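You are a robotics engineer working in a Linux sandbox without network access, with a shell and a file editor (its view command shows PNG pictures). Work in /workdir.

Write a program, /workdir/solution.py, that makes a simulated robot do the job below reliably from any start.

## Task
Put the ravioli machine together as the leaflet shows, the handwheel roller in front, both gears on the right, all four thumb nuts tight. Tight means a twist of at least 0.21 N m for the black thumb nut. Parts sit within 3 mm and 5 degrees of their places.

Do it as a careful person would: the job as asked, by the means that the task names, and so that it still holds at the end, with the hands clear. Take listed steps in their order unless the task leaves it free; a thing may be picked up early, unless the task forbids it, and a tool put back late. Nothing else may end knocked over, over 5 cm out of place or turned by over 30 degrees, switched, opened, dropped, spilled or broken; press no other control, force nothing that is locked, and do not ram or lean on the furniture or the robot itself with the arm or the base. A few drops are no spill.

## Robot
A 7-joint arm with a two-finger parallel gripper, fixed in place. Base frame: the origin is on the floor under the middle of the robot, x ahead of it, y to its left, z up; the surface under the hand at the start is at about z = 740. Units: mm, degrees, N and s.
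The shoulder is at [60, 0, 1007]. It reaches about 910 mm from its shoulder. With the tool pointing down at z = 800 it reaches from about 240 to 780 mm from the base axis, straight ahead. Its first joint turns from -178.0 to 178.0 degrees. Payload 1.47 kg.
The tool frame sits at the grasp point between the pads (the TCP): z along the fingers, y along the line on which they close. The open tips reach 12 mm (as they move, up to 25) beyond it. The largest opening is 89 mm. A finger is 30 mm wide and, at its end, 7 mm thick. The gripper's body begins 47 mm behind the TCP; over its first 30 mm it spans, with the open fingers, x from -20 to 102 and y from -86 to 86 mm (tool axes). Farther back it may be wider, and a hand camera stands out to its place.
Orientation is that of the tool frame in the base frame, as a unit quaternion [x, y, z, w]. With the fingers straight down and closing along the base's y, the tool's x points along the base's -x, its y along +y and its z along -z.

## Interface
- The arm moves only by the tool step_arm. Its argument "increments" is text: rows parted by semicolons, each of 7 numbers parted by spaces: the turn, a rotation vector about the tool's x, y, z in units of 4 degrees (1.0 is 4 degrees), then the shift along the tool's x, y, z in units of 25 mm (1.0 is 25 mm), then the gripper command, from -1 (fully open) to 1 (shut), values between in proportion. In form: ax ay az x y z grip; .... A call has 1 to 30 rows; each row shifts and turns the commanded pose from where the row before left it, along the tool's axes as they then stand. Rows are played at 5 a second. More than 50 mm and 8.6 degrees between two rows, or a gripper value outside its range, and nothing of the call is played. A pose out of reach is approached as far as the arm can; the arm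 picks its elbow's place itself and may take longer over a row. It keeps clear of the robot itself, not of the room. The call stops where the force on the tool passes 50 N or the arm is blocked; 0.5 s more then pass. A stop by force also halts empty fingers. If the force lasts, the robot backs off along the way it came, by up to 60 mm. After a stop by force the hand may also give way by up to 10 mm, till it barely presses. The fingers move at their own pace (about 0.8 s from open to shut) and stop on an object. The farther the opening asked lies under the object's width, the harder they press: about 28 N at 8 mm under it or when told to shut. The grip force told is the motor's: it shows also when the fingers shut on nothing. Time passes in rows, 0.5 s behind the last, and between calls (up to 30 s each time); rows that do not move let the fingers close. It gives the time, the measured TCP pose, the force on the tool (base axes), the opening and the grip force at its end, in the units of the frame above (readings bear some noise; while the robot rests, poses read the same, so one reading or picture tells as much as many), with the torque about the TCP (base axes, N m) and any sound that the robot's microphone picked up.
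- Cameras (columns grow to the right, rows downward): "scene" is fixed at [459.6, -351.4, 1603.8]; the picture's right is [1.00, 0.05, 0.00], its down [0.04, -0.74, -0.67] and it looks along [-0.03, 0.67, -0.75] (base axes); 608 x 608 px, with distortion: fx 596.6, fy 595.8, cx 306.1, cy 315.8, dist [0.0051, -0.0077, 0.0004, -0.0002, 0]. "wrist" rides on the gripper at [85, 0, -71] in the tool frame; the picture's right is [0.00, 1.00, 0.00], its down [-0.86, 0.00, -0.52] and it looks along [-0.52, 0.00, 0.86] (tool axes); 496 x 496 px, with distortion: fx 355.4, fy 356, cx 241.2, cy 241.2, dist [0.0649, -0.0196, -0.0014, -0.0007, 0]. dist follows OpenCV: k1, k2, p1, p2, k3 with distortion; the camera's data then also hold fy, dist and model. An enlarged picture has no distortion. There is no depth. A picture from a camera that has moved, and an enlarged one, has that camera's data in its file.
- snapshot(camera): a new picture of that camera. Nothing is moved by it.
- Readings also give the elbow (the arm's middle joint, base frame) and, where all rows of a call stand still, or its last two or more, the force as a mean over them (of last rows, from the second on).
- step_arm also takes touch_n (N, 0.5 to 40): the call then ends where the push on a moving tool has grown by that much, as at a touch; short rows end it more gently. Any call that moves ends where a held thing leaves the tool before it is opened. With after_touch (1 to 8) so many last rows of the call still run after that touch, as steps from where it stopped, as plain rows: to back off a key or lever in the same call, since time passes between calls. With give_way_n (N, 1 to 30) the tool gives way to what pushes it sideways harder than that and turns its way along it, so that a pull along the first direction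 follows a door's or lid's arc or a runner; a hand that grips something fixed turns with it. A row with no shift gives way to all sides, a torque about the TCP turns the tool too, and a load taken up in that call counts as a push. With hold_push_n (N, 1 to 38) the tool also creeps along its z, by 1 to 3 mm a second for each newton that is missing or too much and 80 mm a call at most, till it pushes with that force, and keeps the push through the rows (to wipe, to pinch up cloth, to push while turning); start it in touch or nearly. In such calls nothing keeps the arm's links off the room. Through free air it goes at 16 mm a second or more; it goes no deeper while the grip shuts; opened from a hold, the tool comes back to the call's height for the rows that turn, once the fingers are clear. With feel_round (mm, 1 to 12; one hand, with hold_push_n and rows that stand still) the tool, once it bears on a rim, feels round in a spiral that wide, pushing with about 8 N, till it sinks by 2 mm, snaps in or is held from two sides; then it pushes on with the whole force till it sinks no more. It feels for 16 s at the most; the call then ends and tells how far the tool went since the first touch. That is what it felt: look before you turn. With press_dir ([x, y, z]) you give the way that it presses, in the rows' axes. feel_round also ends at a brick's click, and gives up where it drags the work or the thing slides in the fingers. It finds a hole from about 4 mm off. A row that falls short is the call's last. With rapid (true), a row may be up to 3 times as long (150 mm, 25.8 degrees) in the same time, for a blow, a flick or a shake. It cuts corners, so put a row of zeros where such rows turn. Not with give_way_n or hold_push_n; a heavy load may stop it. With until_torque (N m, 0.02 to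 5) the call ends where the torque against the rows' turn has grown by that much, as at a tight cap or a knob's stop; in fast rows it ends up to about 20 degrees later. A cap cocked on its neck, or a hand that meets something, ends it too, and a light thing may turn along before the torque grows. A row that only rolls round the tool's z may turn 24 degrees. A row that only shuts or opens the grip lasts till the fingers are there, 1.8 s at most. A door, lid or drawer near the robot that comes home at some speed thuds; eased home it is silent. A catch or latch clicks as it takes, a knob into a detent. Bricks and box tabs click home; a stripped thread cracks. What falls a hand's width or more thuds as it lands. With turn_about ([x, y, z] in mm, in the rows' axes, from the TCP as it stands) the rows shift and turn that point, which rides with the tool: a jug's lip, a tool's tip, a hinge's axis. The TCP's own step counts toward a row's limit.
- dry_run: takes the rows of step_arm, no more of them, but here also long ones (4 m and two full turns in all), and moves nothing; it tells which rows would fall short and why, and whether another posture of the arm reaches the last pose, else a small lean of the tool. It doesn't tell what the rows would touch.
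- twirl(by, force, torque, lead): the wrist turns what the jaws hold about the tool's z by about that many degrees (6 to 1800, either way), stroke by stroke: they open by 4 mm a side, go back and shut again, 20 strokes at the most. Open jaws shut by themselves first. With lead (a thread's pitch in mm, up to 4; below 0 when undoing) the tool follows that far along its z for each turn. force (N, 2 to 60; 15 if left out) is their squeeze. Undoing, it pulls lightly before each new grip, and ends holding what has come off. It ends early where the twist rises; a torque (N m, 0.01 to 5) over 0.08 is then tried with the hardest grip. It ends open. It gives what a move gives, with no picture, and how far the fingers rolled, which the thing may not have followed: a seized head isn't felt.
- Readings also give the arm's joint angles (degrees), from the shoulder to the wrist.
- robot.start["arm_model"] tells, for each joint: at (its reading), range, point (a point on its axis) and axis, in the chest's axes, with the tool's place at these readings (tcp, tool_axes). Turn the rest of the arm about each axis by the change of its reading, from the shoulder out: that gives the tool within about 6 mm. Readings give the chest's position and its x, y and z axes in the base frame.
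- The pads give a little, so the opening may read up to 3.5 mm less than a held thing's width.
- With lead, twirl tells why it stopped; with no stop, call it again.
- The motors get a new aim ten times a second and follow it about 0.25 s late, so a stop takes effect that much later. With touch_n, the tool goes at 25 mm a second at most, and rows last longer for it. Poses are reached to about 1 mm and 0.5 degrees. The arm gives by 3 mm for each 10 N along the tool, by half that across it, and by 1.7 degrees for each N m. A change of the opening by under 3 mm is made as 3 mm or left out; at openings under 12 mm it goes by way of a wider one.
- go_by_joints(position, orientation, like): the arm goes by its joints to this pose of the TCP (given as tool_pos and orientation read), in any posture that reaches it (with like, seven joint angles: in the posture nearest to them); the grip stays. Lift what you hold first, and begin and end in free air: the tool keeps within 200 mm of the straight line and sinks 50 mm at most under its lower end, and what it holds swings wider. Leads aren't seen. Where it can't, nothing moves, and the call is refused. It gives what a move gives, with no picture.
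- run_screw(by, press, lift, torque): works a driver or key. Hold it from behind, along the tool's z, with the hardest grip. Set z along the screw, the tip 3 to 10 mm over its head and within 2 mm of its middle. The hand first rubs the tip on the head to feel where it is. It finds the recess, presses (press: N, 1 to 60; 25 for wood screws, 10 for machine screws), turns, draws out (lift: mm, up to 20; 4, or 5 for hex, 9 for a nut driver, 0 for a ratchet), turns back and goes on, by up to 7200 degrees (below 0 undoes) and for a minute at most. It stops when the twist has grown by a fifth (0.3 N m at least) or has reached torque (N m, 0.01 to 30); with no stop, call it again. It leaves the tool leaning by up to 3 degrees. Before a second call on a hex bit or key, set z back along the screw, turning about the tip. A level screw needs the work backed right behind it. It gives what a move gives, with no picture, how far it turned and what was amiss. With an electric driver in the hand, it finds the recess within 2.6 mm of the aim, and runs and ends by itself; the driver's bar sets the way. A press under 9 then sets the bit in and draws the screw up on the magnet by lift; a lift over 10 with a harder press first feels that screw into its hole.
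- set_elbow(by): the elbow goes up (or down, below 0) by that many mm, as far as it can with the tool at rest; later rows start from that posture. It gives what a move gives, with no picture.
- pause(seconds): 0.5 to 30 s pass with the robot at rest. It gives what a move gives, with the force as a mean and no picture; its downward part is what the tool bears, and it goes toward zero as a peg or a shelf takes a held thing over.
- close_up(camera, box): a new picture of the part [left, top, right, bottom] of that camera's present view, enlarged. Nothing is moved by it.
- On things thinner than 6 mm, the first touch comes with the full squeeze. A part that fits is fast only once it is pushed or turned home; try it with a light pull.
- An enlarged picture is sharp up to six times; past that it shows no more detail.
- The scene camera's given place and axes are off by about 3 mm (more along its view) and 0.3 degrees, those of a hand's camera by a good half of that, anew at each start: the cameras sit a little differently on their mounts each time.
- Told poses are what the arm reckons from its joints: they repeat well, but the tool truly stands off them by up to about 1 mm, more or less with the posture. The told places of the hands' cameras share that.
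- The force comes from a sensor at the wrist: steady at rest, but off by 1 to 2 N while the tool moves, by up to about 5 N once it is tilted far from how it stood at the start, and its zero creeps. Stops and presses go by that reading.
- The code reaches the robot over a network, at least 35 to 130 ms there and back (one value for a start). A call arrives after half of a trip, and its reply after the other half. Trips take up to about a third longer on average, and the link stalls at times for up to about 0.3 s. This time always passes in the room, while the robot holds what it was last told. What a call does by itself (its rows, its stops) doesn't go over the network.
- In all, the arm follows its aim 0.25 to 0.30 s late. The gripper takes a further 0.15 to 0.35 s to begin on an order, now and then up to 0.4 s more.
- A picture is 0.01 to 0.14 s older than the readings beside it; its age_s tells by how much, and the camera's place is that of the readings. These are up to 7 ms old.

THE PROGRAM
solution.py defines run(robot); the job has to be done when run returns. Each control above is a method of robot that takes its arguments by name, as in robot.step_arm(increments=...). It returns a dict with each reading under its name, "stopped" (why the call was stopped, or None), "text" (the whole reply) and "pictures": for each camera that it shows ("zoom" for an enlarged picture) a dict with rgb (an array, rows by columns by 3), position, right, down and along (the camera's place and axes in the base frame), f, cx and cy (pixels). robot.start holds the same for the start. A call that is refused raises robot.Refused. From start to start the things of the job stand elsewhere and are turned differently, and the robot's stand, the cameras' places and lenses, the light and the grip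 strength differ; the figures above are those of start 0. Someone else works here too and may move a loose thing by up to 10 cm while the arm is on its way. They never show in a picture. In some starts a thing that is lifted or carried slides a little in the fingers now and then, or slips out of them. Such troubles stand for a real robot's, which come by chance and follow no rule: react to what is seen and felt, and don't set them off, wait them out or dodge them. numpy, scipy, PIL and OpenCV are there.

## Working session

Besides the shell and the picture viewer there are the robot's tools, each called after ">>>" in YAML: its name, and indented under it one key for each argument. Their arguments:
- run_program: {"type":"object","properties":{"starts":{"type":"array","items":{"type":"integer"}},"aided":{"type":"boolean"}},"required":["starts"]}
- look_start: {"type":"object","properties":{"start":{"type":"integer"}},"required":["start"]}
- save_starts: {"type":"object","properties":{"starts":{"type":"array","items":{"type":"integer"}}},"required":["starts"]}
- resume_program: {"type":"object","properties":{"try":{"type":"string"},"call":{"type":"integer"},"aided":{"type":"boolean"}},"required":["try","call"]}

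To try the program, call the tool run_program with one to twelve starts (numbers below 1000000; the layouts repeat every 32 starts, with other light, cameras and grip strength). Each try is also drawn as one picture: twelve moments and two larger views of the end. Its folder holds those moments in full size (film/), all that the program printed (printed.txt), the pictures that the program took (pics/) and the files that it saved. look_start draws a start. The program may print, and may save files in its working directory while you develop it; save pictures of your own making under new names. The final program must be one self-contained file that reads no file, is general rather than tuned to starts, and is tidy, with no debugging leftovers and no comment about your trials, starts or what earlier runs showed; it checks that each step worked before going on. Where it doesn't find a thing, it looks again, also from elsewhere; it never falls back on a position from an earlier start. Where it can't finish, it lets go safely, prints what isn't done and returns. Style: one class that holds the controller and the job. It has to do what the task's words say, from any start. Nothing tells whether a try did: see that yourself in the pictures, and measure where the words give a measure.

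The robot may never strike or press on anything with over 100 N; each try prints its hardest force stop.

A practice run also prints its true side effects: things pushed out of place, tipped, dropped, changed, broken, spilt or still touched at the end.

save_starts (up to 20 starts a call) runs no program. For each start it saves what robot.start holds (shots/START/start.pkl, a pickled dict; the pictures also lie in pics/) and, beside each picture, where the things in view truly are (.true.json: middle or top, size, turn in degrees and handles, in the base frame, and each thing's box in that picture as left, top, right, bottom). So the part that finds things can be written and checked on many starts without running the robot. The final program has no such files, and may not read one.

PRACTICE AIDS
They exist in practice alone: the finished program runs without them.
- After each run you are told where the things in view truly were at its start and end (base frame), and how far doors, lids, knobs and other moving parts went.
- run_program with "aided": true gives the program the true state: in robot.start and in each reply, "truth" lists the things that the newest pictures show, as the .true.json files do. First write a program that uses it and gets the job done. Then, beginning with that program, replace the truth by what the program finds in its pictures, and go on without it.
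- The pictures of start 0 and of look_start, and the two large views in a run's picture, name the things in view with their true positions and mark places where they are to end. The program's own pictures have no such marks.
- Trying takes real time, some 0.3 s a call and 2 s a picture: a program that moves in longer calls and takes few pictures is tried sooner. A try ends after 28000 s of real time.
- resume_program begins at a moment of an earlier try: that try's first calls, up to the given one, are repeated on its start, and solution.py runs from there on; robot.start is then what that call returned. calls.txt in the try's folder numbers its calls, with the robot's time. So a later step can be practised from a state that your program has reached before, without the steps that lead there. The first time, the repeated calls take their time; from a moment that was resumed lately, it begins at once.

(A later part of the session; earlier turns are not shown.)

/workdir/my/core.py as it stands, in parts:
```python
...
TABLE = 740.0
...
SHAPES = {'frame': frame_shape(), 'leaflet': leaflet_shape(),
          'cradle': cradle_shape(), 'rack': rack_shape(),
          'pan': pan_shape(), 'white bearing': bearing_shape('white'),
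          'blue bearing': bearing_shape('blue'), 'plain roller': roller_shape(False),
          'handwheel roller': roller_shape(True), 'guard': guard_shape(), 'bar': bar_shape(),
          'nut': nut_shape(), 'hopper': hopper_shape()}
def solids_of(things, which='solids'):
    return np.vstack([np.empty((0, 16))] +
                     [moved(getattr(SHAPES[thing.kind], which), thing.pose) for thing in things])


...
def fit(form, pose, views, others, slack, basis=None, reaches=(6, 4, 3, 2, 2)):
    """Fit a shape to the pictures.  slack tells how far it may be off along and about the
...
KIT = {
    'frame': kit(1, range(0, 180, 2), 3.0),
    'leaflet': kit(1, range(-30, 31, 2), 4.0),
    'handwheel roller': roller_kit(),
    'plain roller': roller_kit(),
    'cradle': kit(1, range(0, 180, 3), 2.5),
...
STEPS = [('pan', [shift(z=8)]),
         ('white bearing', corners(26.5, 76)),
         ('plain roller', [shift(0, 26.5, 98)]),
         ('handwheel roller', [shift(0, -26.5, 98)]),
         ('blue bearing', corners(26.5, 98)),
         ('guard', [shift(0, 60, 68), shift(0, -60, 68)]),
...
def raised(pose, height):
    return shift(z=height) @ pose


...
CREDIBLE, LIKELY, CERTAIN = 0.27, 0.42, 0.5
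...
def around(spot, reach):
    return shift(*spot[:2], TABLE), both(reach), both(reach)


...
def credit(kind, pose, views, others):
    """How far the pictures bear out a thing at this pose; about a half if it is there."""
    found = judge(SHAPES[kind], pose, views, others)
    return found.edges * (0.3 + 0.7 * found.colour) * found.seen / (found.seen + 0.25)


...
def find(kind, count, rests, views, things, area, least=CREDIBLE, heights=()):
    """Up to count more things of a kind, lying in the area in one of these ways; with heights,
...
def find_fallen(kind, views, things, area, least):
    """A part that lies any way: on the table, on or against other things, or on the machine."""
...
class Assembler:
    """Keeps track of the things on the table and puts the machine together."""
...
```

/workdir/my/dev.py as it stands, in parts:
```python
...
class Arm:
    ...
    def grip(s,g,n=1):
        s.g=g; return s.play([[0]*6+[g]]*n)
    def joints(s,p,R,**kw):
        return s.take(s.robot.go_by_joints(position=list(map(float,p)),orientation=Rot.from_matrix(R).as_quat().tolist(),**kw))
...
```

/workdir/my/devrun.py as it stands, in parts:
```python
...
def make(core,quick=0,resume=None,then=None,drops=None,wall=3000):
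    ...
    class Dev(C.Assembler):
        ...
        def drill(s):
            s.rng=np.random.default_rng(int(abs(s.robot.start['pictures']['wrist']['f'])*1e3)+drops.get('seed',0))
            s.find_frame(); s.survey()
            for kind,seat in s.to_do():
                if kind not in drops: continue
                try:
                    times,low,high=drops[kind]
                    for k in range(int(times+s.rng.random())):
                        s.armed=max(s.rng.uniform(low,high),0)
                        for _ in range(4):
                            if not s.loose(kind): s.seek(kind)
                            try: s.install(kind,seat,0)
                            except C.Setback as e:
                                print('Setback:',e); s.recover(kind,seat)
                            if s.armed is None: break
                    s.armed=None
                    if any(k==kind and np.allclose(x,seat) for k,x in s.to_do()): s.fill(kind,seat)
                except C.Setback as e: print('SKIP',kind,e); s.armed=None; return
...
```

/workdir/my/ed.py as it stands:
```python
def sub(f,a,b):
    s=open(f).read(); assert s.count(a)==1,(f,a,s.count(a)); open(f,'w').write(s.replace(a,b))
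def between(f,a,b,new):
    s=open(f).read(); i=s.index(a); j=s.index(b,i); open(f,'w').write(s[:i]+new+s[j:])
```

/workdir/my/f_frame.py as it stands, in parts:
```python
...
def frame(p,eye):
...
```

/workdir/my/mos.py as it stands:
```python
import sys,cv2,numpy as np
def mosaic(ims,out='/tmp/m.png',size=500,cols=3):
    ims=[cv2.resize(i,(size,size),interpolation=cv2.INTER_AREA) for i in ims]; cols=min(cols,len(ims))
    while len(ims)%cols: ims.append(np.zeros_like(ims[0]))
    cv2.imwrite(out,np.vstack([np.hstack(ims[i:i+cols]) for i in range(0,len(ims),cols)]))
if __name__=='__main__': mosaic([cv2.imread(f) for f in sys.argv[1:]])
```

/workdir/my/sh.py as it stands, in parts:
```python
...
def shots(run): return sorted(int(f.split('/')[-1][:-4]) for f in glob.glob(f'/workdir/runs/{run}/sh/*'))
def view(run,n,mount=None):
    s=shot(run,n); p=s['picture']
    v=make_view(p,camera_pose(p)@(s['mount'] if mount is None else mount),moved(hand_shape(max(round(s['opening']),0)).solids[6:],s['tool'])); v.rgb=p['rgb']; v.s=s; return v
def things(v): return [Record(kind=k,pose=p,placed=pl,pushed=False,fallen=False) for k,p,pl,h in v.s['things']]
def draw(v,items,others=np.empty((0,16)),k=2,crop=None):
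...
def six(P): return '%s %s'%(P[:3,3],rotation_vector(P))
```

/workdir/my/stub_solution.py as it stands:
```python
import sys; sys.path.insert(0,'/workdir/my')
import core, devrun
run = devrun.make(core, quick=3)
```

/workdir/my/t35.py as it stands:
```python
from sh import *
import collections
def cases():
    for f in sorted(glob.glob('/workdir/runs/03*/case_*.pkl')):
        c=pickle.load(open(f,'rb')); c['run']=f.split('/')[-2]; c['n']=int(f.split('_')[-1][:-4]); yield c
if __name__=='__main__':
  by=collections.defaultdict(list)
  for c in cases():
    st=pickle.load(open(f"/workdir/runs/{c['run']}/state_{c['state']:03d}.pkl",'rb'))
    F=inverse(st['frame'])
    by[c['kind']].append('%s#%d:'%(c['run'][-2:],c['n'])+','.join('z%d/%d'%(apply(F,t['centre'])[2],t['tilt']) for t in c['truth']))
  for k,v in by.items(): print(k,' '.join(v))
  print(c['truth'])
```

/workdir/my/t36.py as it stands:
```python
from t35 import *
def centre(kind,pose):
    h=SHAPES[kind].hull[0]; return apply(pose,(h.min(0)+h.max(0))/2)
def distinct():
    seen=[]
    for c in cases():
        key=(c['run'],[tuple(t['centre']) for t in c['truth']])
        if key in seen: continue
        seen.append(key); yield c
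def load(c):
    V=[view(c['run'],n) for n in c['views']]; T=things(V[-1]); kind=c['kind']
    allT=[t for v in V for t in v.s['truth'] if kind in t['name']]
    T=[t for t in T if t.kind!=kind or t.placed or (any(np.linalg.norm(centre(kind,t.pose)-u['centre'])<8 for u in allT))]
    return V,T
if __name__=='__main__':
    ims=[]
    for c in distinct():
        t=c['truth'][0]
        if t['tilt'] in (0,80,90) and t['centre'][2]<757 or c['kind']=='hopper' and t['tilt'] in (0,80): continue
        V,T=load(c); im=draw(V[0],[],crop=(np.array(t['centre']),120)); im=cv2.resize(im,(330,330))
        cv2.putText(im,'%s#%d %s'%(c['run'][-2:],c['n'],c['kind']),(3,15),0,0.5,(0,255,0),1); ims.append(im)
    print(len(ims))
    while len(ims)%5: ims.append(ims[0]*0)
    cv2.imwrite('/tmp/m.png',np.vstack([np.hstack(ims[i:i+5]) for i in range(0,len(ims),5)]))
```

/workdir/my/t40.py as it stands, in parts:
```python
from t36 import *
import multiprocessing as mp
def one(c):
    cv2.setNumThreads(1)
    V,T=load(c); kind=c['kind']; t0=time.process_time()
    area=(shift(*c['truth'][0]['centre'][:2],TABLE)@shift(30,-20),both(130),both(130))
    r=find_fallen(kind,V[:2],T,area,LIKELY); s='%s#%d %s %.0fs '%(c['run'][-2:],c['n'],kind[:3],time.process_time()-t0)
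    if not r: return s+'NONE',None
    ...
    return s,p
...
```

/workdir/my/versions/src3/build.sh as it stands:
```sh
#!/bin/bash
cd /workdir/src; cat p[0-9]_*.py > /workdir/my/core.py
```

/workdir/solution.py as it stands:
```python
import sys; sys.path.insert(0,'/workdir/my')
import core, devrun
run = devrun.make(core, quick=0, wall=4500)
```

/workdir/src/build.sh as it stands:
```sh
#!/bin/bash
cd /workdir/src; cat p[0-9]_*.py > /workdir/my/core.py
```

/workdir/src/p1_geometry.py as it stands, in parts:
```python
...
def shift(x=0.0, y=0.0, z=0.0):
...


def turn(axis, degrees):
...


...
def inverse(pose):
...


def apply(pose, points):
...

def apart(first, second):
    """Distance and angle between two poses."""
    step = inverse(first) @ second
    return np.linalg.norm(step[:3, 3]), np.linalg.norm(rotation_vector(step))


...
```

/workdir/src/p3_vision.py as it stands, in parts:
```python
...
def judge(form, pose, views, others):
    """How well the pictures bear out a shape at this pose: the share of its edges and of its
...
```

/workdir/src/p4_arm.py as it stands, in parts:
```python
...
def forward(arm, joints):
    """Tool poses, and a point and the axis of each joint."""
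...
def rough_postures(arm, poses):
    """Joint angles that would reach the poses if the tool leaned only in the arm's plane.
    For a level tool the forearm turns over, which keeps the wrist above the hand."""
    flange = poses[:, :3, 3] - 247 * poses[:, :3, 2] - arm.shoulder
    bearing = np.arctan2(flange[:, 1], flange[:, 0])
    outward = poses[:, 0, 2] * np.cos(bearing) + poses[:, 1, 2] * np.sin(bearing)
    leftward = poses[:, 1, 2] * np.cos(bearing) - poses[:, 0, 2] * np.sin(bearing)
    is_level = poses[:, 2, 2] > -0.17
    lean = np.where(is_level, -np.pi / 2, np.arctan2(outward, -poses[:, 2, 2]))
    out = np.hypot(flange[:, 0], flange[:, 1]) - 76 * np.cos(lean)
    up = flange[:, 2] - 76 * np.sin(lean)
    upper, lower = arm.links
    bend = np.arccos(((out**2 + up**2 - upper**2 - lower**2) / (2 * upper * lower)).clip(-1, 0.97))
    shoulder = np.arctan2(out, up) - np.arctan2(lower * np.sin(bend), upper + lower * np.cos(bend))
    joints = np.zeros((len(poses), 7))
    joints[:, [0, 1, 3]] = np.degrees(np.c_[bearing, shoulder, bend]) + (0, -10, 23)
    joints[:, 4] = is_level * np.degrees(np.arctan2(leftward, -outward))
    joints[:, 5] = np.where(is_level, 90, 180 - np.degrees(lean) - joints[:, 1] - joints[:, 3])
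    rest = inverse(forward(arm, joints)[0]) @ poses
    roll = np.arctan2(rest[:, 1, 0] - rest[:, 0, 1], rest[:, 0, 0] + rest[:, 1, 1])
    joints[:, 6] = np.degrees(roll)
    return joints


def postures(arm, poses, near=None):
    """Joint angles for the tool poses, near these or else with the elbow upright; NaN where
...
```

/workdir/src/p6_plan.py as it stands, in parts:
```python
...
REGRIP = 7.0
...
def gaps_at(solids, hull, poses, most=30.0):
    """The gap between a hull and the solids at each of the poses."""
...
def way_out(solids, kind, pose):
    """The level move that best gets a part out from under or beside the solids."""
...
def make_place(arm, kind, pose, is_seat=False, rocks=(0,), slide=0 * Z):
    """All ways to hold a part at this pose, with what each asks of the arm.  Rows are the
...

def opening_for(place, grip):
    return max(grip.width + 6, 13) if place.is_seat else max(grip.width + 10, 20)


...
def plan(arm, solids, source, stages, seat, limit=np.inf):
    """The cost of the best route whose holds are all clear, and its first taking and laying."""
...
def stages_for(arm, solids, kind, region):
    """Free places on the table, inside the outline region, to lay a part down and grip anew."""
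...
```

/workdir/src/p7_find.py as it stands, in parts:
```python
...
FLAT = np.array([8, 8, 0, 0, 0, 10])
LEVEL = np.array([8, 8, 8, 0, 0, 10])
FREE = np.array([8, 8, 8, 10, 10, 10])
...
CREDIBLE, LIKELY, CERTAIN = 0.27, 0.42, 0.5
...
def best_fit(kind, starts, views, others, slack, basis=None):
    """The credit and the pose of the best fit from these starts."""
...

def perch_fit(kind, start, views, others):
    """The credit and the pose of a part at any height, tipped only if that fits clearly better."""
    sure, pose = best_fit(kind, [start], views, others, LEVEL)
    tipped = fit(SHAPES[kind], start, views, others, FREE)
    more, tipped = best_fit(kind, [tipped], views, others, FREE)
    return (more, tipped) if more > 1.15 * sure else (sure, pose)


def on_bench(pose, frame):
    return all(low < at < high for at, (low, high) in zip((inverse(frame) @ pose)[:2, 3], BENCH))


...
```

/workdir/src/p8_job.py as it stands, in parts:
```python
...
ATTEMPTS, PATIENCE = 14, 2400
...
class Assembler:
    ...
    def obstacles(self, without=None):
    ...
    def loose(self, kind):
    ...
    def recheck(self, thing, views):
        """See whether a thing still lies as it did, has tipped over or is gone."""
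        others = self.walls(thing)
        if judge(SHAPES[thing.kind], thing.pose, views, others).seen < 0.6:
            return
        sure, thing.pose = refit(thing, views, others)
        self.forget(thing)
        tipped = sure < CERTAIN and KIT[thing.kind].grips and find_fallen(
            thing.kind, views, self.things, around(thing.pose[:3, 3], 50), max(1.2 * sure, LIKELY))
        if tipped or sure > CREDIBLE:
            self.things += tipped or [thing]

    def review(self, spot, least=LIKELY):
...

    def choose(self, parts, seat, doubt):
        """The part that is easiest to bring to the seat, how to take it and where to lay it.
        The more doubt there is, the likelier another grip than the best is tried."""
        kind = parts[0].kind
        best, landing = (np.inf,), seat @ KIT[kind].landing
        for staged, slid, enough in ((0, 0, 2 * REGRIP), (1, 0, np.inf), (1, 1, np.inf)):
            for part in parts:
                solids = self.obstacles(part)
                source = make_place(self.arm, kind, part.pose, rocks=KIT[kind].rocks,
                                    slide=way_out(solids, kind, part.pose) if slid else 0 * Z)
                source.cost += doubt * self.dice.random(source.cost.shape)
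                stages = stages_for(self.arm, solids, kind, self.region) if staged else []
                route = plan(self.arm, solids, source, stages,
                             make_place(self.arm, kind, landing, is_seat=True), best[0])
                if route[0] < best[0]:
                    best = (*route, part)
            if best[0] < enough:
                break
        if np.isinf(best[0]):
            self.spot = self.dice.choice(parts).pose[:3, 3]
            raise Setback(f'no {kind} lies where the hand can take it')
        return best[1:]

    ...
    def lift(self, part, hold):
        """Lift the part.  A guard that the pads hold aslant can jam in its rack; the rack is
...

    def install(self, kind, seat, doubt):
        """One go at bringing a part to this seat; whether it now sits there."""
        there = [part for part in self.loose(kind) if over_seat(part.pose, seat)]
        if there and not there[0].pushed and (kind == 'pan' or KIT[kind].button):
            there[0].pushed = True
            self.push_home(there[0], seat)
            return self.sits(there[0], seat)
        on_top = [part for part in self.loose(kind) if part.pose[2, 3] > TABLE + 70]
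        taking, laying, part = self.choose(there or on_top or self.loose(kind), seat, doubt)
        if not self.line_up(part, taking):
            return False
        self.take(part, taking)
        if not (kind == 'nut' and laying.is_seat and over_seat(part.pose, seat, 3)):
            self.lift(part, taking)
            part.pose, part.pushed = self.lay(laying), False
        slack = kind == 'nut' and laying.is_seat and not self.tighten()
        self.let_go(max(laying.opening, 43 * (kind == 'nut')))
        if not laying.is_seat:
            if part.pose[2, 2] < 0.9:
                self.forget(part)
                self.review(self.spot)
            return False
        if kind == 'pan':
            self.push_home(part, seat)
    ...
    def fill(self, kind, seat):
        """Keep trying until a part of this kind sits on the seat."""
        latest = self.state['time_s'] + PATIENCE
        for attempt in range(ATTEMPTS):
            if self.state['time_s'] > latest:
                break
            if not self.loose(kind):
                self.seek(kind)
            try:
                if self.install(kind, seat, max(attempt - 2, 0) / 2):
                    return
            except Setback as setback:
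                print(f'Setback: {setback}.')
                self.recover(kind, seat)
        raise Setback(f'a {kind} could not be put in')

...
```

View /workdir/my/a.png

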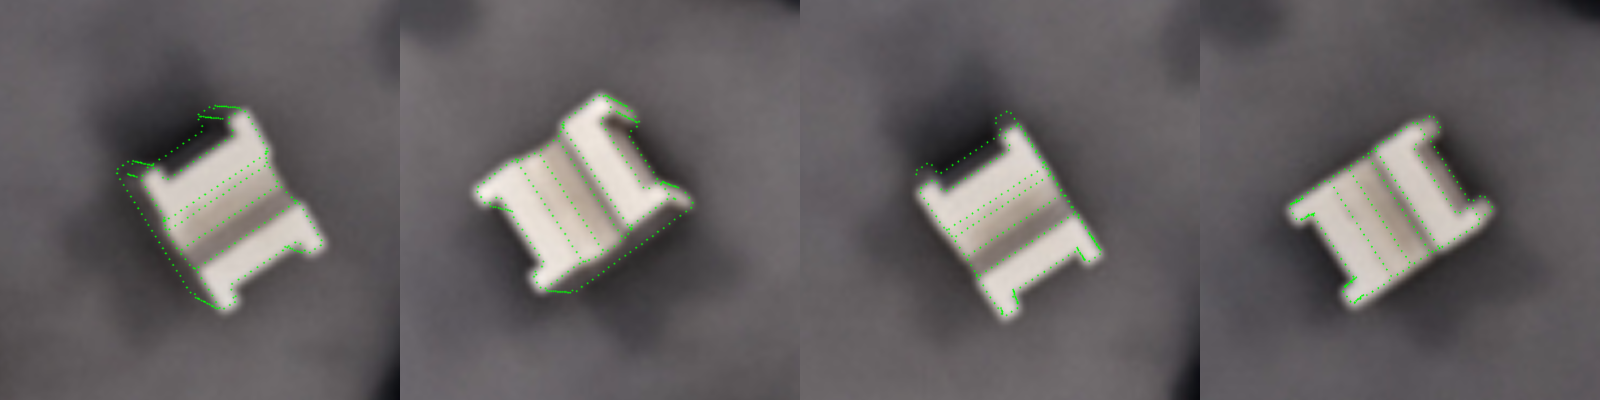

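```bash
cd /workdir/my; timeout 280 python t40.py 030 > /tmp/t40_before.txt 2>&1; cat /tmp/t40_before.txt; cd /workdir/src; PYTHONPATH=/workdir/my python - <<'E'
from ed import *
f='p7_find.py'
between(f,"def perch_fit(","def on_bench(",'''def touches(kind, pose, solids, within):
    return gaps_at(solids, SHAPES[kind].hull, [pose])[0] < within


def settled(kind, pose):
    """The nearest pose in which the part can lie on the bare table."""
    rest = max((rest @ twin for rest in KIT[kind].rests for twin in KIT[kind].twins),
               key=lambda rest: rest[2, :3] @ pose[2, :3])
    rest = turn(Z, heading_of(pose @ inverse(rest))) @ rest
    middle = SHAPES[kind].points.mean(0)
    return shift(*(apply(pose, middle) - apply(rest, middle))[:2]) @ rest


def perch_fit(kind, start, views, others):
    """The credit and the pose of a part at any height, tipped only if that fits clearly better.
    With nothing to lean on, it has to lie on the table."""
    sure, pose = best_fit(kind, [start], views, others, LEVEL)
    tipped = fit(SHAPES[kind], start, views, others, FREE)
    more, tipped = best_fit(kind, [tipped], views, others, FREE)
    if more > 1.15 * sure:
        sure, pose = more, tipped
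    if sure > CREDIBLE and not touches(kind, pose, others, 5):
        flat, pose = best_fit(kind, [settled(kind, pose)], views, others, FLAT)
        sure = min(sure, 1.3 * flat)
    return sure, pose


''')
f='p1_geometry.py'
sub(f,'''def apart(first''','''def heading_of(pose):
    """How far a pose is turned about z."""
    sin, cos = pose[..., 1, 0] - pose[..., 0, 1], pose[..., 0, 0] + pose[..., 1, 1]
    return np.degrees(np.arctan2(sin, cos))


def apart(first''')
f='p4_arm.py'
sub(f,"""    rest = inverse(forward(arm, joints)[0]) @ poses
    roll = np.arctan2(rest[:, 1, 0] - rest[:, 0, 1], rest[:, 0, 0] + rest[:, 1, 1])
    joints[:, 6] = np.degrees(roll)
""","""    joints[:, 6] = heading_of(inverse(forward(arm, joints)[0]) @ poses)
""")
f='p6_plan.py'
sub(f,'''def opening_for(''','''def discourage(place, tried):
    """Make holds dearer the more often the hand has already had a go from about there."""
    goes = np.zeros(place.cost.shape)
    for tool in tried:
        change = place.tools - tool
        goes += np.exp(-(change[..., 3] ** 2).sum(2) / 25 ** 2
                       - 2.5 * (change[..., :3] ** 2).sum((2, 3)))
    place.cost += 4 * np.maximum(goes - 1, 0)


def opening_for(''')
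f='p8_job.py'
sub(f,"""        if tipped or sure > CREDIBLE:
            self.things += tipped or [thing]
""","""        if tipped and (sure < CREDIBLE or touches(thing.kind, thing.pose, solids_of(tipped), 10)):
            self.things += tipped
        elif sure >= CREDIBLE:
            self.things.append(thing)
""")
between(f,"    def choose(","        if np.isinf(best[0]):",'''    def choose(self, parts, seat, tried):
        """The part that is easiest to bring to the seat, how to take it and where to lay it.
        tried: the tool's poses in earlier goes at this seat."""
        kind = parts[0].kind
        best, landing = (np.inf,), seat @ KIT[kind].landing
        for staged, slid, enough in ((0, 0, 2 * REGRIP), (1, 0, np.inf), (1, 1, np.inf)):
            for part in parts:
                solids = self.obstacles(part)
                source = make_place(self.arm, kind, part.pose, rocks=KIT[kind].rocks,
                                    slide=way_out(solids, kind, part.pose) if slid else 0 * Z)
                stages = stages_for(self.arm, solids, kind, self.region) if staged else []
                target = make_place(self.arm, kind, landing, is_seat=True)
                for place in (source, target, *stages):
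                    discourage(place, tried)
                route = plan(self.arm, solids, source, stages, target, best[0])
                if route[0] < best[0]:
                    best = (*route, part)
            if best[0] < enough:
                break
''')
sub(f,"def install(self, kind, seat, doubt):","def install(self, kind, seat, tried):")
sub(f,"""self.loose(kind), seat, doubt)
""","""self.loose(kind), seat, tried)
        tried += [taking.tool]
""")
sub(f,"""            self.lift(part, taking)
""","""            self.lift(part, taking)
            tried += [laying.tool]
""")
sub(f,"""        latest = self.state['time_s'] + PATIENCE
        for attempt in range(ATTEMPTS):""","""        tried, latest = [], self.state['time_s'] + PATIENCE
        for _ in range(ATTEMPTS):""")
sub(f,"self.install(kind, seat, max(attempt - 2, 0) / 2)","self.install(kind, seat, tried)")
sub(f,"tried += [taking.tool]","tried.append(taking.tool)")
sub(f,"tried += [laying.tool]","tried.append(laying.tool)")
sub('../my/devrun.py',"s.install(kind,seat,0)","s.install(kind,seat,[])")
E
sh build.sh; cd ../my; timeout 280 python t40.py 030
```

```text
68#41 pan 0s 0.56 e1/0 | 68#108 gua 1s 0.51 e30/33 | 68#138 gua 11s 0.57 e1/0 | 68#175 gua 11s 0.62 e0/0 | 68#549 bar 7s 0.72 e1/1 | 68#582 bar 1s 0.62 e2/0 | 68#620 bar 1s 0.67 e2/0 | 68#648 bar 1s 0.62 e1/8 | 68#690 hop 1s 0.57 e1/0 | 68#712 hop 1s 0.57 e1/0 | 68#751 hop 14s 0.63 e15/0 | 70#39 pan 1s 0.59 e2/0 | 70#92 gua 1s 0.70 e1/0 | 70#118 gua 1s 0.67 e3/1 | 70#161 gua 1s 0.68 e3/1 | 70#187 gua 1s 0.66 e3/4 | 70#247 bar 1s 0.73 e2/0 | 70#271 bar 1s 0.64 e2/0 | 70#309 bar 1s 0.62 e2/0 | 70#331 bar 1s 0.61 e2/0 | 70#384 hop 2s 0.76 e1/0 | 70#406 hop 2s 0.77 e1/0 | 77#39 pan 1s 0.57 e0/0 | 77#65 pan 2s 0.72 e3/1 | 77#105 gua 12s 0.68 e1/3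 | 77#135 gua 12s 0.76 e3/0 | 77#152 gua 13s 0.75 e1/0 | 77#402 gua 14s 0.79 e3/0 | 77#431 gua 14s 0.77 e2/0 | 77#475 bar 2s 0.71 e2/0 | 77#499 bar 2s 0.68 e2/0 | 77#549 bar 2s 0.65 e2/0 | 77#571 bar 2s 0.65 e2/0 | 77#607 hop 2s 0.65 e1/0 | 77#629 hop 17s 0.64 e1/0
68#41 pan 1s 0.56 e1/0 | 68#108 gua 1s 0.51 e30/33 | 68#138 gua 15s 0.57 e1/0 | 68#175 gua 14s 0.62 e0/0 | 68#549 bar 9s 0.72 e1/1 | 68#582 bar 2s 0.62 e2/0 | 68#620 bar 2s 0.67 e2/0 | 68#648 bar 2s 0.62 e1/8 | 68#690 hop 2s 0.57 e1/0 | 68#712 hop 2s 0.57 e1/0 | 68#751 hop 15s 0.63 e15/0 | 70#39 pan 1s 0.59 e2/0 | 70#92 gua 1s 0.70 e1/0 | 70#118 gua 1s 0.67 e3/1 | 70#161 gua 1s 0.68 e3/1 | 70#187 gua 1s 0.66 e3/4 | 70#247 bar 1s 0.73 e2/0 | 70#271 bar 2s 0.64 e2/0 | 70#309 bar 1s 0.62 e2/0 | 70#331 bar 1s 0.61 e2/0 | 70#384 hop 2s 0.76 e1/0 | 70#406 hop 2s 0.77 e1/0 | 77#39 pan 1s 0.57 e0/0 | 77#65 pan 3s 0.72 e3/1 | 77#105 gua 12s 0.68 e1/3 | 77#135 gua 13s 0.76 e3/0 | 77#152 gua 12s 0.75 e1/0 | 77#402 gua 13s 0.79 e3/0 | 77#431 gua 13s 0.77 e2/0 | 77#475 bar 1s 0.71 e2/0 | 77#499 bar 1s 0.68 e2/0 | 77#549 bar 1s 0.65 e2/0 | 77#571 bar 1s 0.65 e2/0 | 77#607 hop 2s 0.65 e1/0 | 77#629 hop 16s 0.64 e1/0
```

```bash
cd /workdir/my; cat > t51.py <<'E'
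from sh import *
run='036_start141'; S=shots(run)
for ns in ([88,90],[115,117],[143,145]):
    V=[view(run,n) for n in ns]; T=things(view(run,ns[0])); F=V[0].s['frame']
    c=apply(F,(-379,-84,0)); T=[x for x in T if np.linalg.norm(x.pose[:2,3]-c[:2])>20]
    r=find_fallen('white bearing',V,T,around(c,20),LIKELY)
    print(ns,[(six(inverse(F)@t.pose),credit(t.kind,t.pose,V,solids_of(T,'walls'))) for t in r])
for k in KIT:
    if KIT[k].grips:
        for r in KIT[k].rests:
            p=shift(500,20,TABLE)@turn(Z,130)@r@KIT[k].twins[-1]; q=settled(k,raised(p,3)@turn(X,6))
            print(k[:5],np.round(apart(p,q),1),end=' ')
E
python t51.py; timeout 500 python t40.py 034
```

```text
[88, 90] []
[115, 117] []
[143, 145] []
handw [740.    7.5] plain [740.    7.5] guard [740.   0.] guard [740.   0.] pan [740.   0.] hoppe [740.   0.] hoppe [740.   0.] hoppe [740.   0.] bar [740.   0.] bar [740.   6.] bar [740.    5.2] blue  [740.   0.] blue  [740.   0.] blue  [740.   6.] blue  [740.   0.] white [740.   0.] white [740.   0.] white [740.   6.] white [740.   0.] nut [740.   0.] nut [740.   0.] nut [740.    2.3] 03#75 whi 2s 0.59 e1/0 | 03#105 whi 12s 0.45 e6/22 | 03#232 han 6s NONE | 03#302 blu 2s 0.55 e1/0 | 03#392 gua 12s 0.81 e1/1 | 03#426 gua 12s 0.78 e2/0 | 03#658 bar 1s 0.72 e2/0 | 03#689 nut 1s 0.66 e1/0 | 03#721 nut 1s 0.57 e2/0 | 03#771 nut 9s 0.47 e1/0 | 07#78 whi 2s 0.54 e119/0 | 07#109 whi 15s 0.52 e1/0 | 07#227 han 7s NONE | 07#293 blu 3s 0.53 e1/0 | 07#343 gua 1s 0.65 e1/1 | 07#377 gua 15s 0.64 e1/0 | 07#393 gua 1s 0.67 e15/24 | 07#450 bar 2s 0.62 e2/0 | 07#481 nut 3s NONE | 07#515 nut 25s NONE | 68#74 whi 15s NONE | 68#105 whi 14s 0.47 e1/180 | 68#217 han 7s NONE | 68#283 blu 3s 0.57 e37/180 | 77#58 whi 2s 0.62 e120/0 | 77#104 whi 3s 0.59 e99/90 | 77#140 whi 3s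 0.63 e1/0 | 77#252 han 7s NONE | 77#301 blu 3s 0.57 e0/0 | 77#335 blu 4s NONE | 77#354 blu 3s 0.69 e1/0
```

```bash
cd /workdir/src; PYTHONPATH=/workdir/my python - <<'E'
from ed import *
sub('p7_find.py',"apply(rest, middle))[:2]) @ rest","apply(rest, middle))[:2], TABLE) @ rest")
E
sh build.sh; cd ../my; python t51.py; echo; timeout 500 python t40.py 034
```

```text
[88, 90] [('[-380.3  -84.7    0. ] [-0.  -0.  93.5]', np.float64(0.3862923005842652))]
[115, 117] [('[-380.1  -84.6   22. ] [-130.9  123.6   -0. ]', np.float64(0.48043095759808396))]
[143, 145] [('[-379.3  -85.     0. ] [-0.  -0.  94.3]', np.float64(0.43872439627597615))]
handw [0.  7.5] plain [0.  7.5] guard [2.6 0. ] guard [0.1 0. ] pan [1.2 0. ] hoppe [3.8 0. ] hoppe [0.8 0. ] hoppe [3.8 0. ] bar [0.7 0. ] bar [0. 6.] bar [0.2 5.2] blue  [1. 0.] blue  [1. 0.] blue  [0. 6.] blue  [0.1 0. ] white [1.3 0. ] white [1.3 0. ] white [0. 6.] white [0.1 0. ] nut [0.9 0. ] nut [0.9 0. ] nut [0.  2.3] 
03#75 whi 2s 0.59 e1/0 | 03#105 whi 14s 0.45 e6/22 | 03#232 han 7s NONE | 03#302 blu 2s 0.55 e1/0 | 03#392 gua 14s 0.81 e1/1 | 03#426 gua 15s 0.78 e2/0 | 03#658 bar 2s 0.72 e2/0 | 03#689 nut 2s 0.66 e1/0 | 03#721 nut 2s 0.57 e2/0 | 03#771 nut 9s 0.47 e1/0 | 07#78 whi 2s 0.54 e119/0 | 07#109 whi 14s 0.52 e1/0 | 07#227 han 7s NONE | 07#293 blu 2s 0.53 e1/0 | 07#343 gua 1s 0.65 e1/1 | 07#377 gua 14s 0.64 e1/0 | 07#393 gua 1s 0.67 e15/24 | 07#450 bar 2s 0.62 e2/0 | 07#481 nut 3s NONE | 07#515 nut 23s NONE | 68#74 whi 14s 0.48 e1/0 | 68#105 whi 14s 0.47 e1/180 | 68#217 han 7s NONE | 68#283 blu 2s 0.57 e37/180 | 77#58 whi 2s 0.62 e120/0 | 77#104 whi 2s 0.59 e99/90 | 77#140 whi 2s 0.63 e1/0 | 77#252 han 7s NONE | 77#301 blu 2s 0.57 e0/0 | 77#335 blu 4s NONE | 77#354 blu 2s 0.69 e1/0
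```

```bash
cd /workdir/my; for s in 68 77 103 107; do grep -A6 "^CASE.*roller" ../runs/034_start$s/log.txt | grep CASE; awk '/^CASE.*roller/{p=1} p&&/^gather|^==|^line_up|Setback/{print; if(/^line_up/)p=0}' ../runs/034_start$s/log.txt | cut -c1-170; done; cat > t52.py <<'E'
from t36 import *
ims=[]
for c in distinct():
    if c['run'][:3]!='034' or 'roller' not in c['kind']: continue
    V,T=load(c); kind=c['kind']; o=solids_of(T,'walls'); print(c['run'],c['views'],[t.kind for t in T if 'roller' in t.kind or t.kind=='cradle'],c['truth'][0]['tilt'])
    area=around(np.array(c['truth'][0]['centre']),130)
    for name,r in (('flat',find(kind,1,[KIT[kind].usual]+KIT[kind].rests,V[:2],T,area,0.2)),('perch',find(kind,1,KIT[kind].rests,V[:2],T,area,0.2,range(0,50,9)))):
        for t in r:
            print('  ',name,credit(kind,t.pose,V[:2],o),judge(SHAPES[kind],t.pose,V[:2],o),centre(kind,t.pose)-c['truth'][0]['centre'])
            if name=='flat': ims.append(cv2.resize(draw(V[0],[(kind,t.pose)],o,crop=(t.pose[:3,3],140)),(500,500)))
cv2.imwrite('a.png',np.hstack(ims[:3]))
E
python t52.py
```

```text
CASE 217 handwheel roller [(array([-336.0,   39.0,   36.0]), 5)]
gather 2 views 5s:  lacking ['handwheel roller']
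gather 4 views 14s: han[-328   39   36]up[-0.0  0.3  0.9]c45 lacking []
== #226 handwheel roller -> [  0.0 -26.5  98.0]  from [-328.2   39.2   35.7] w52 c0.0 tilt4 | seat drop 0.0 tilt60 (1s cpu)
line_up moved [-0.2 -0.2  0.1] [-15.0  -0.0  -0.2] credit 0.42 TRUE-ours [-2.1  0.5  0.3] tilt 5
CASE 252 handwheel roller [(array([-286.0,   15.0,   36.0]), 21)]
gather 2 views 6s:  lacking ['handwheel roller']
gather 4 views 14s: han[-279   15   36]up[0.0 0.2 1.0]c46 lacking []
== #261 handwheel roller -> [ -0.0 -26.5  98.0]  from [-279.1   15.3   35.8] w52 c0.0 tilt6 | seat drop 0.0 tilt60 (1s cpu)
line_up moved [ 0.6  0.2 -0.1] [-7.5 -0.0 -0.0] credit 0.47 TRUE-ours [-2.0 -0.7  0.2] tilt 21
CASE 232 handwheel roller [(array([-336.0,   31.0,   36.0]), 99)]
gather 2 views 6s:  lacking ['handwheel roller']
gather 4 views 14s: han[-328   31   36]c47 lacking []
== #241 handwheel roller -> [  0.0 -26.5  98.0]  from [-328.2   31.2   36.0] w52 c0.0 tilt12 | seat drop 0.0 tilt60 (0s cpu)
line_up moved [0.9 0.5 0.0] [15.0  0.0  0.2] credit 0.49 TRUE-ours [-2.6 -0.8  0.1] tilt 99
CASE 227 handwheel roller [(array([-299.0,  -45.0,   36.0]), 8)]
gather 2 views 7s:  lacking ['handwheel roller']
gather 4 views 14s: han[-292  -47   36]c43 lacking []
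== #236 handwheel roller -> [  0.0 -26.5  98.0]  from [-291.8  -46.6   35.6] w52 c0.0 tilt8 | seat drop 0.0 tilt60 (0s cpu)
line_up moved [ 0.1  0.2 -0.0] [7.5 0.0 0.1] credit 0.47 TRUE-ours [-1.8  0.5  0.4] tilt 8
034_start103 [235, 237, 239, 241] ['plain roller', 'cradle'] 99
   flat 0.4107205567340429 namespace(edges=np.float64(0.5328176407122561), colour=np.float64(0.8000163734289845), seen=2.161290322580645) [ 1.3 -1.4 -0. ]
   perch 0.41069226897585576 namespace(edges=np.float64(0.53270261246534), colour=np.float64(0.8001970310779968), seen=2.161290322580645) [ 1.4 -1.4 -0.2]
034_start107 [230, 232, 234, 236] ['plain roller', 'cradle'] 8
   flat 0.29269751415761547 namespace(edges=np.float64(0.3951797612628144), colour=np.float64(0.7486597712628346), seen=2.2204301075268815) [ 1.4 -1.6 -0. ]
   perch 0.3608857715423938 namespace(edges=np.float64(0.47295181282357124), colour=np.float64(0.783787501388077), seen=2.228494623655914) [-0.8 -1.2 -0.4]
034_start68 [220, 222, 224, 226] ['plain roller', 'cradle'] 5
   flat 0.4005260204825208 namespace(edges=np.float64(0.5212763346184366), colour=np.float64(0.7935704099056987), seen=2.204301075268817) [ 1.  -1.7 -0. ]
   perch 0.4008335966723496 namespace(edges=np.float64(0.5216892650769572), colour=np.float64(0.7935408304971162), seen=2.204301075268817) [ 1.1 -1.8 -0.3]
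034_start77 [255, 257, 259, 261] ['plain roller', 'cradle'] 21
   flat 0.3989574825448669 namespace(edges=np.float64(0.5026477625668365), colour=np.float64(0.8318936162053548), seen=2.239247311827957) [ 1.1 -0.6  0. ]
   perch 0.39530504170496134 namespace(edges=np.float64(0.4992710661979622), colour=np.float64(0.8288009047844551), seen=2.239247311827957) [ 1.1 -0.5  0.6]
```

```bash
cd /workdir/my; (timeout 400 python mock1.py 2; tail -2 /tmp/mock/2/log.txt) & cat > t53.py <<'E'
from sh import *
for st,kind,si in (('131','white bearing',3),('261','handwheel roller',0),('461','nut',0)):
    d=C.Assembler.__new__(C.Assembler); vars(d).update(pickle.load(open(f'/workdir/runs/036_start141/state_{st}.pkl','rb')))
    seat=d.frame@dict(STEPS)[kind][si]; tried=[]
    for i in range(5):
        t=time.process_time(); a,b,p=d.choose(d.loose(kind),seat,tried); tried+=[a.tool,b.tool]
        print(kind,apply(inverse(d.frame),p.pose[:3,3]),a.grip.width,'%.1f'%a.grip.cost,postures(d.arm,np.array([a.tool,b.tool]))[:,4:].ravel(),b.is_seat,'%.0fs'%(time.process_time()-t))
E
cd /workdir/my; timeout 500 python t53.py; wait
```

```text
The machine is put together.
END robot 657s wall 92s
white bearing [-379.8  -84.7   25.4] 33 3.0 [ 80.  -54.3 -23.    8.4  84.2  14. ] False 26s
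white bearing [-379.8  -84.7   25.4] 33 3.0 [ 80.  -54.3 -23.    8.4  84.2  14. ] False 25s
white bearing [-379.8  -84.7   25.4] 25 3.0 [ 56.3  29.   77.7 -59.  -60.4  -0.9] False 28s
white bearing [-379.8  -84.7   25.4] 25 3.0 [ 56.3  29.   77.7 -59.  -60.4  -0.9] False 28s
white bearing [-379.8  -84.7   25.4] 33 3.0 [-60.6  24.1 -80.4 -53.1 -59.1   1.4] False 30s
handwheel roller [-278.8   19.5   36. ] 52 0.0 [ -6.9  38.7 -50.2   9.8 -64.7 -89.1] True 1s
handwheel roller [-278.8   19.5   36. ] 52 0.0 [ -6.9  38.7 -50.2   9.8 -64.7 -89.1] True 1s
handwheel roller [-278.8   19.5   36. ] 52 0.0 [  4.6  60.7 119.7   9.6 -64.5  90.9] True 1s
handwheel roller [-278.8   19.5   36. ] 52 0.0 [  4.6  60.7 119.7   9.6 -64.5  90.9] True 1s
handwheel roller [-278.8   19.5   36. ] 52 1.8 [-27.3  51.7 -28.9  48.4 -60.9 -98.8] True 1s
nut [ -99.4 -155.6    0. ] 27 0.0 [ -0.1  25.4  -9.2  -0.1  61.2 -10. ] True 1s
nut [ -99.4 -155.6    0. ] 27 0.0 [ -0.1  25.4  -9.2  -0.1  61.2 -10. ] True 1s
nut [ -99.4 -155.6    0. ] 27 0.0 [ -0.1  25.4 -54.2  -0.   61.3  35. ] True 1s
nut [ -99.4 -155.6    0. ] 27 0.0 [  0.   25.5  80.6  -0.1  61.1 -55. ] True 1s
nut [ -99.4 -155.6    0. ] 27 0.0 [ 0.  25.5 80.6  0.  61.3 80. ] True 1s
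```

```bash
cd /workdir; cp solution.py my/stub_solution.py; cp my/core.py solution.py; cp my/core.py my/versions/v2.py; grep -nE "open\(|pickle|truth|/workdir|import " solution.py; awk 'length>100' solution.py; cd /tmp && time python -c "import sys; sys.path.insert(0,'/workdir'); import solution"
```

```text
7:import itertools
8:from contextlib import suppress
9:from functools import lru_cache
10:from types import SimpleNamespace as Record
12:import cv2
13:import numpy as np
14:from scipy.spatial.transform import Rotation
real	0m0.535s
user	0m0.614s
sys	0m0.043s
```

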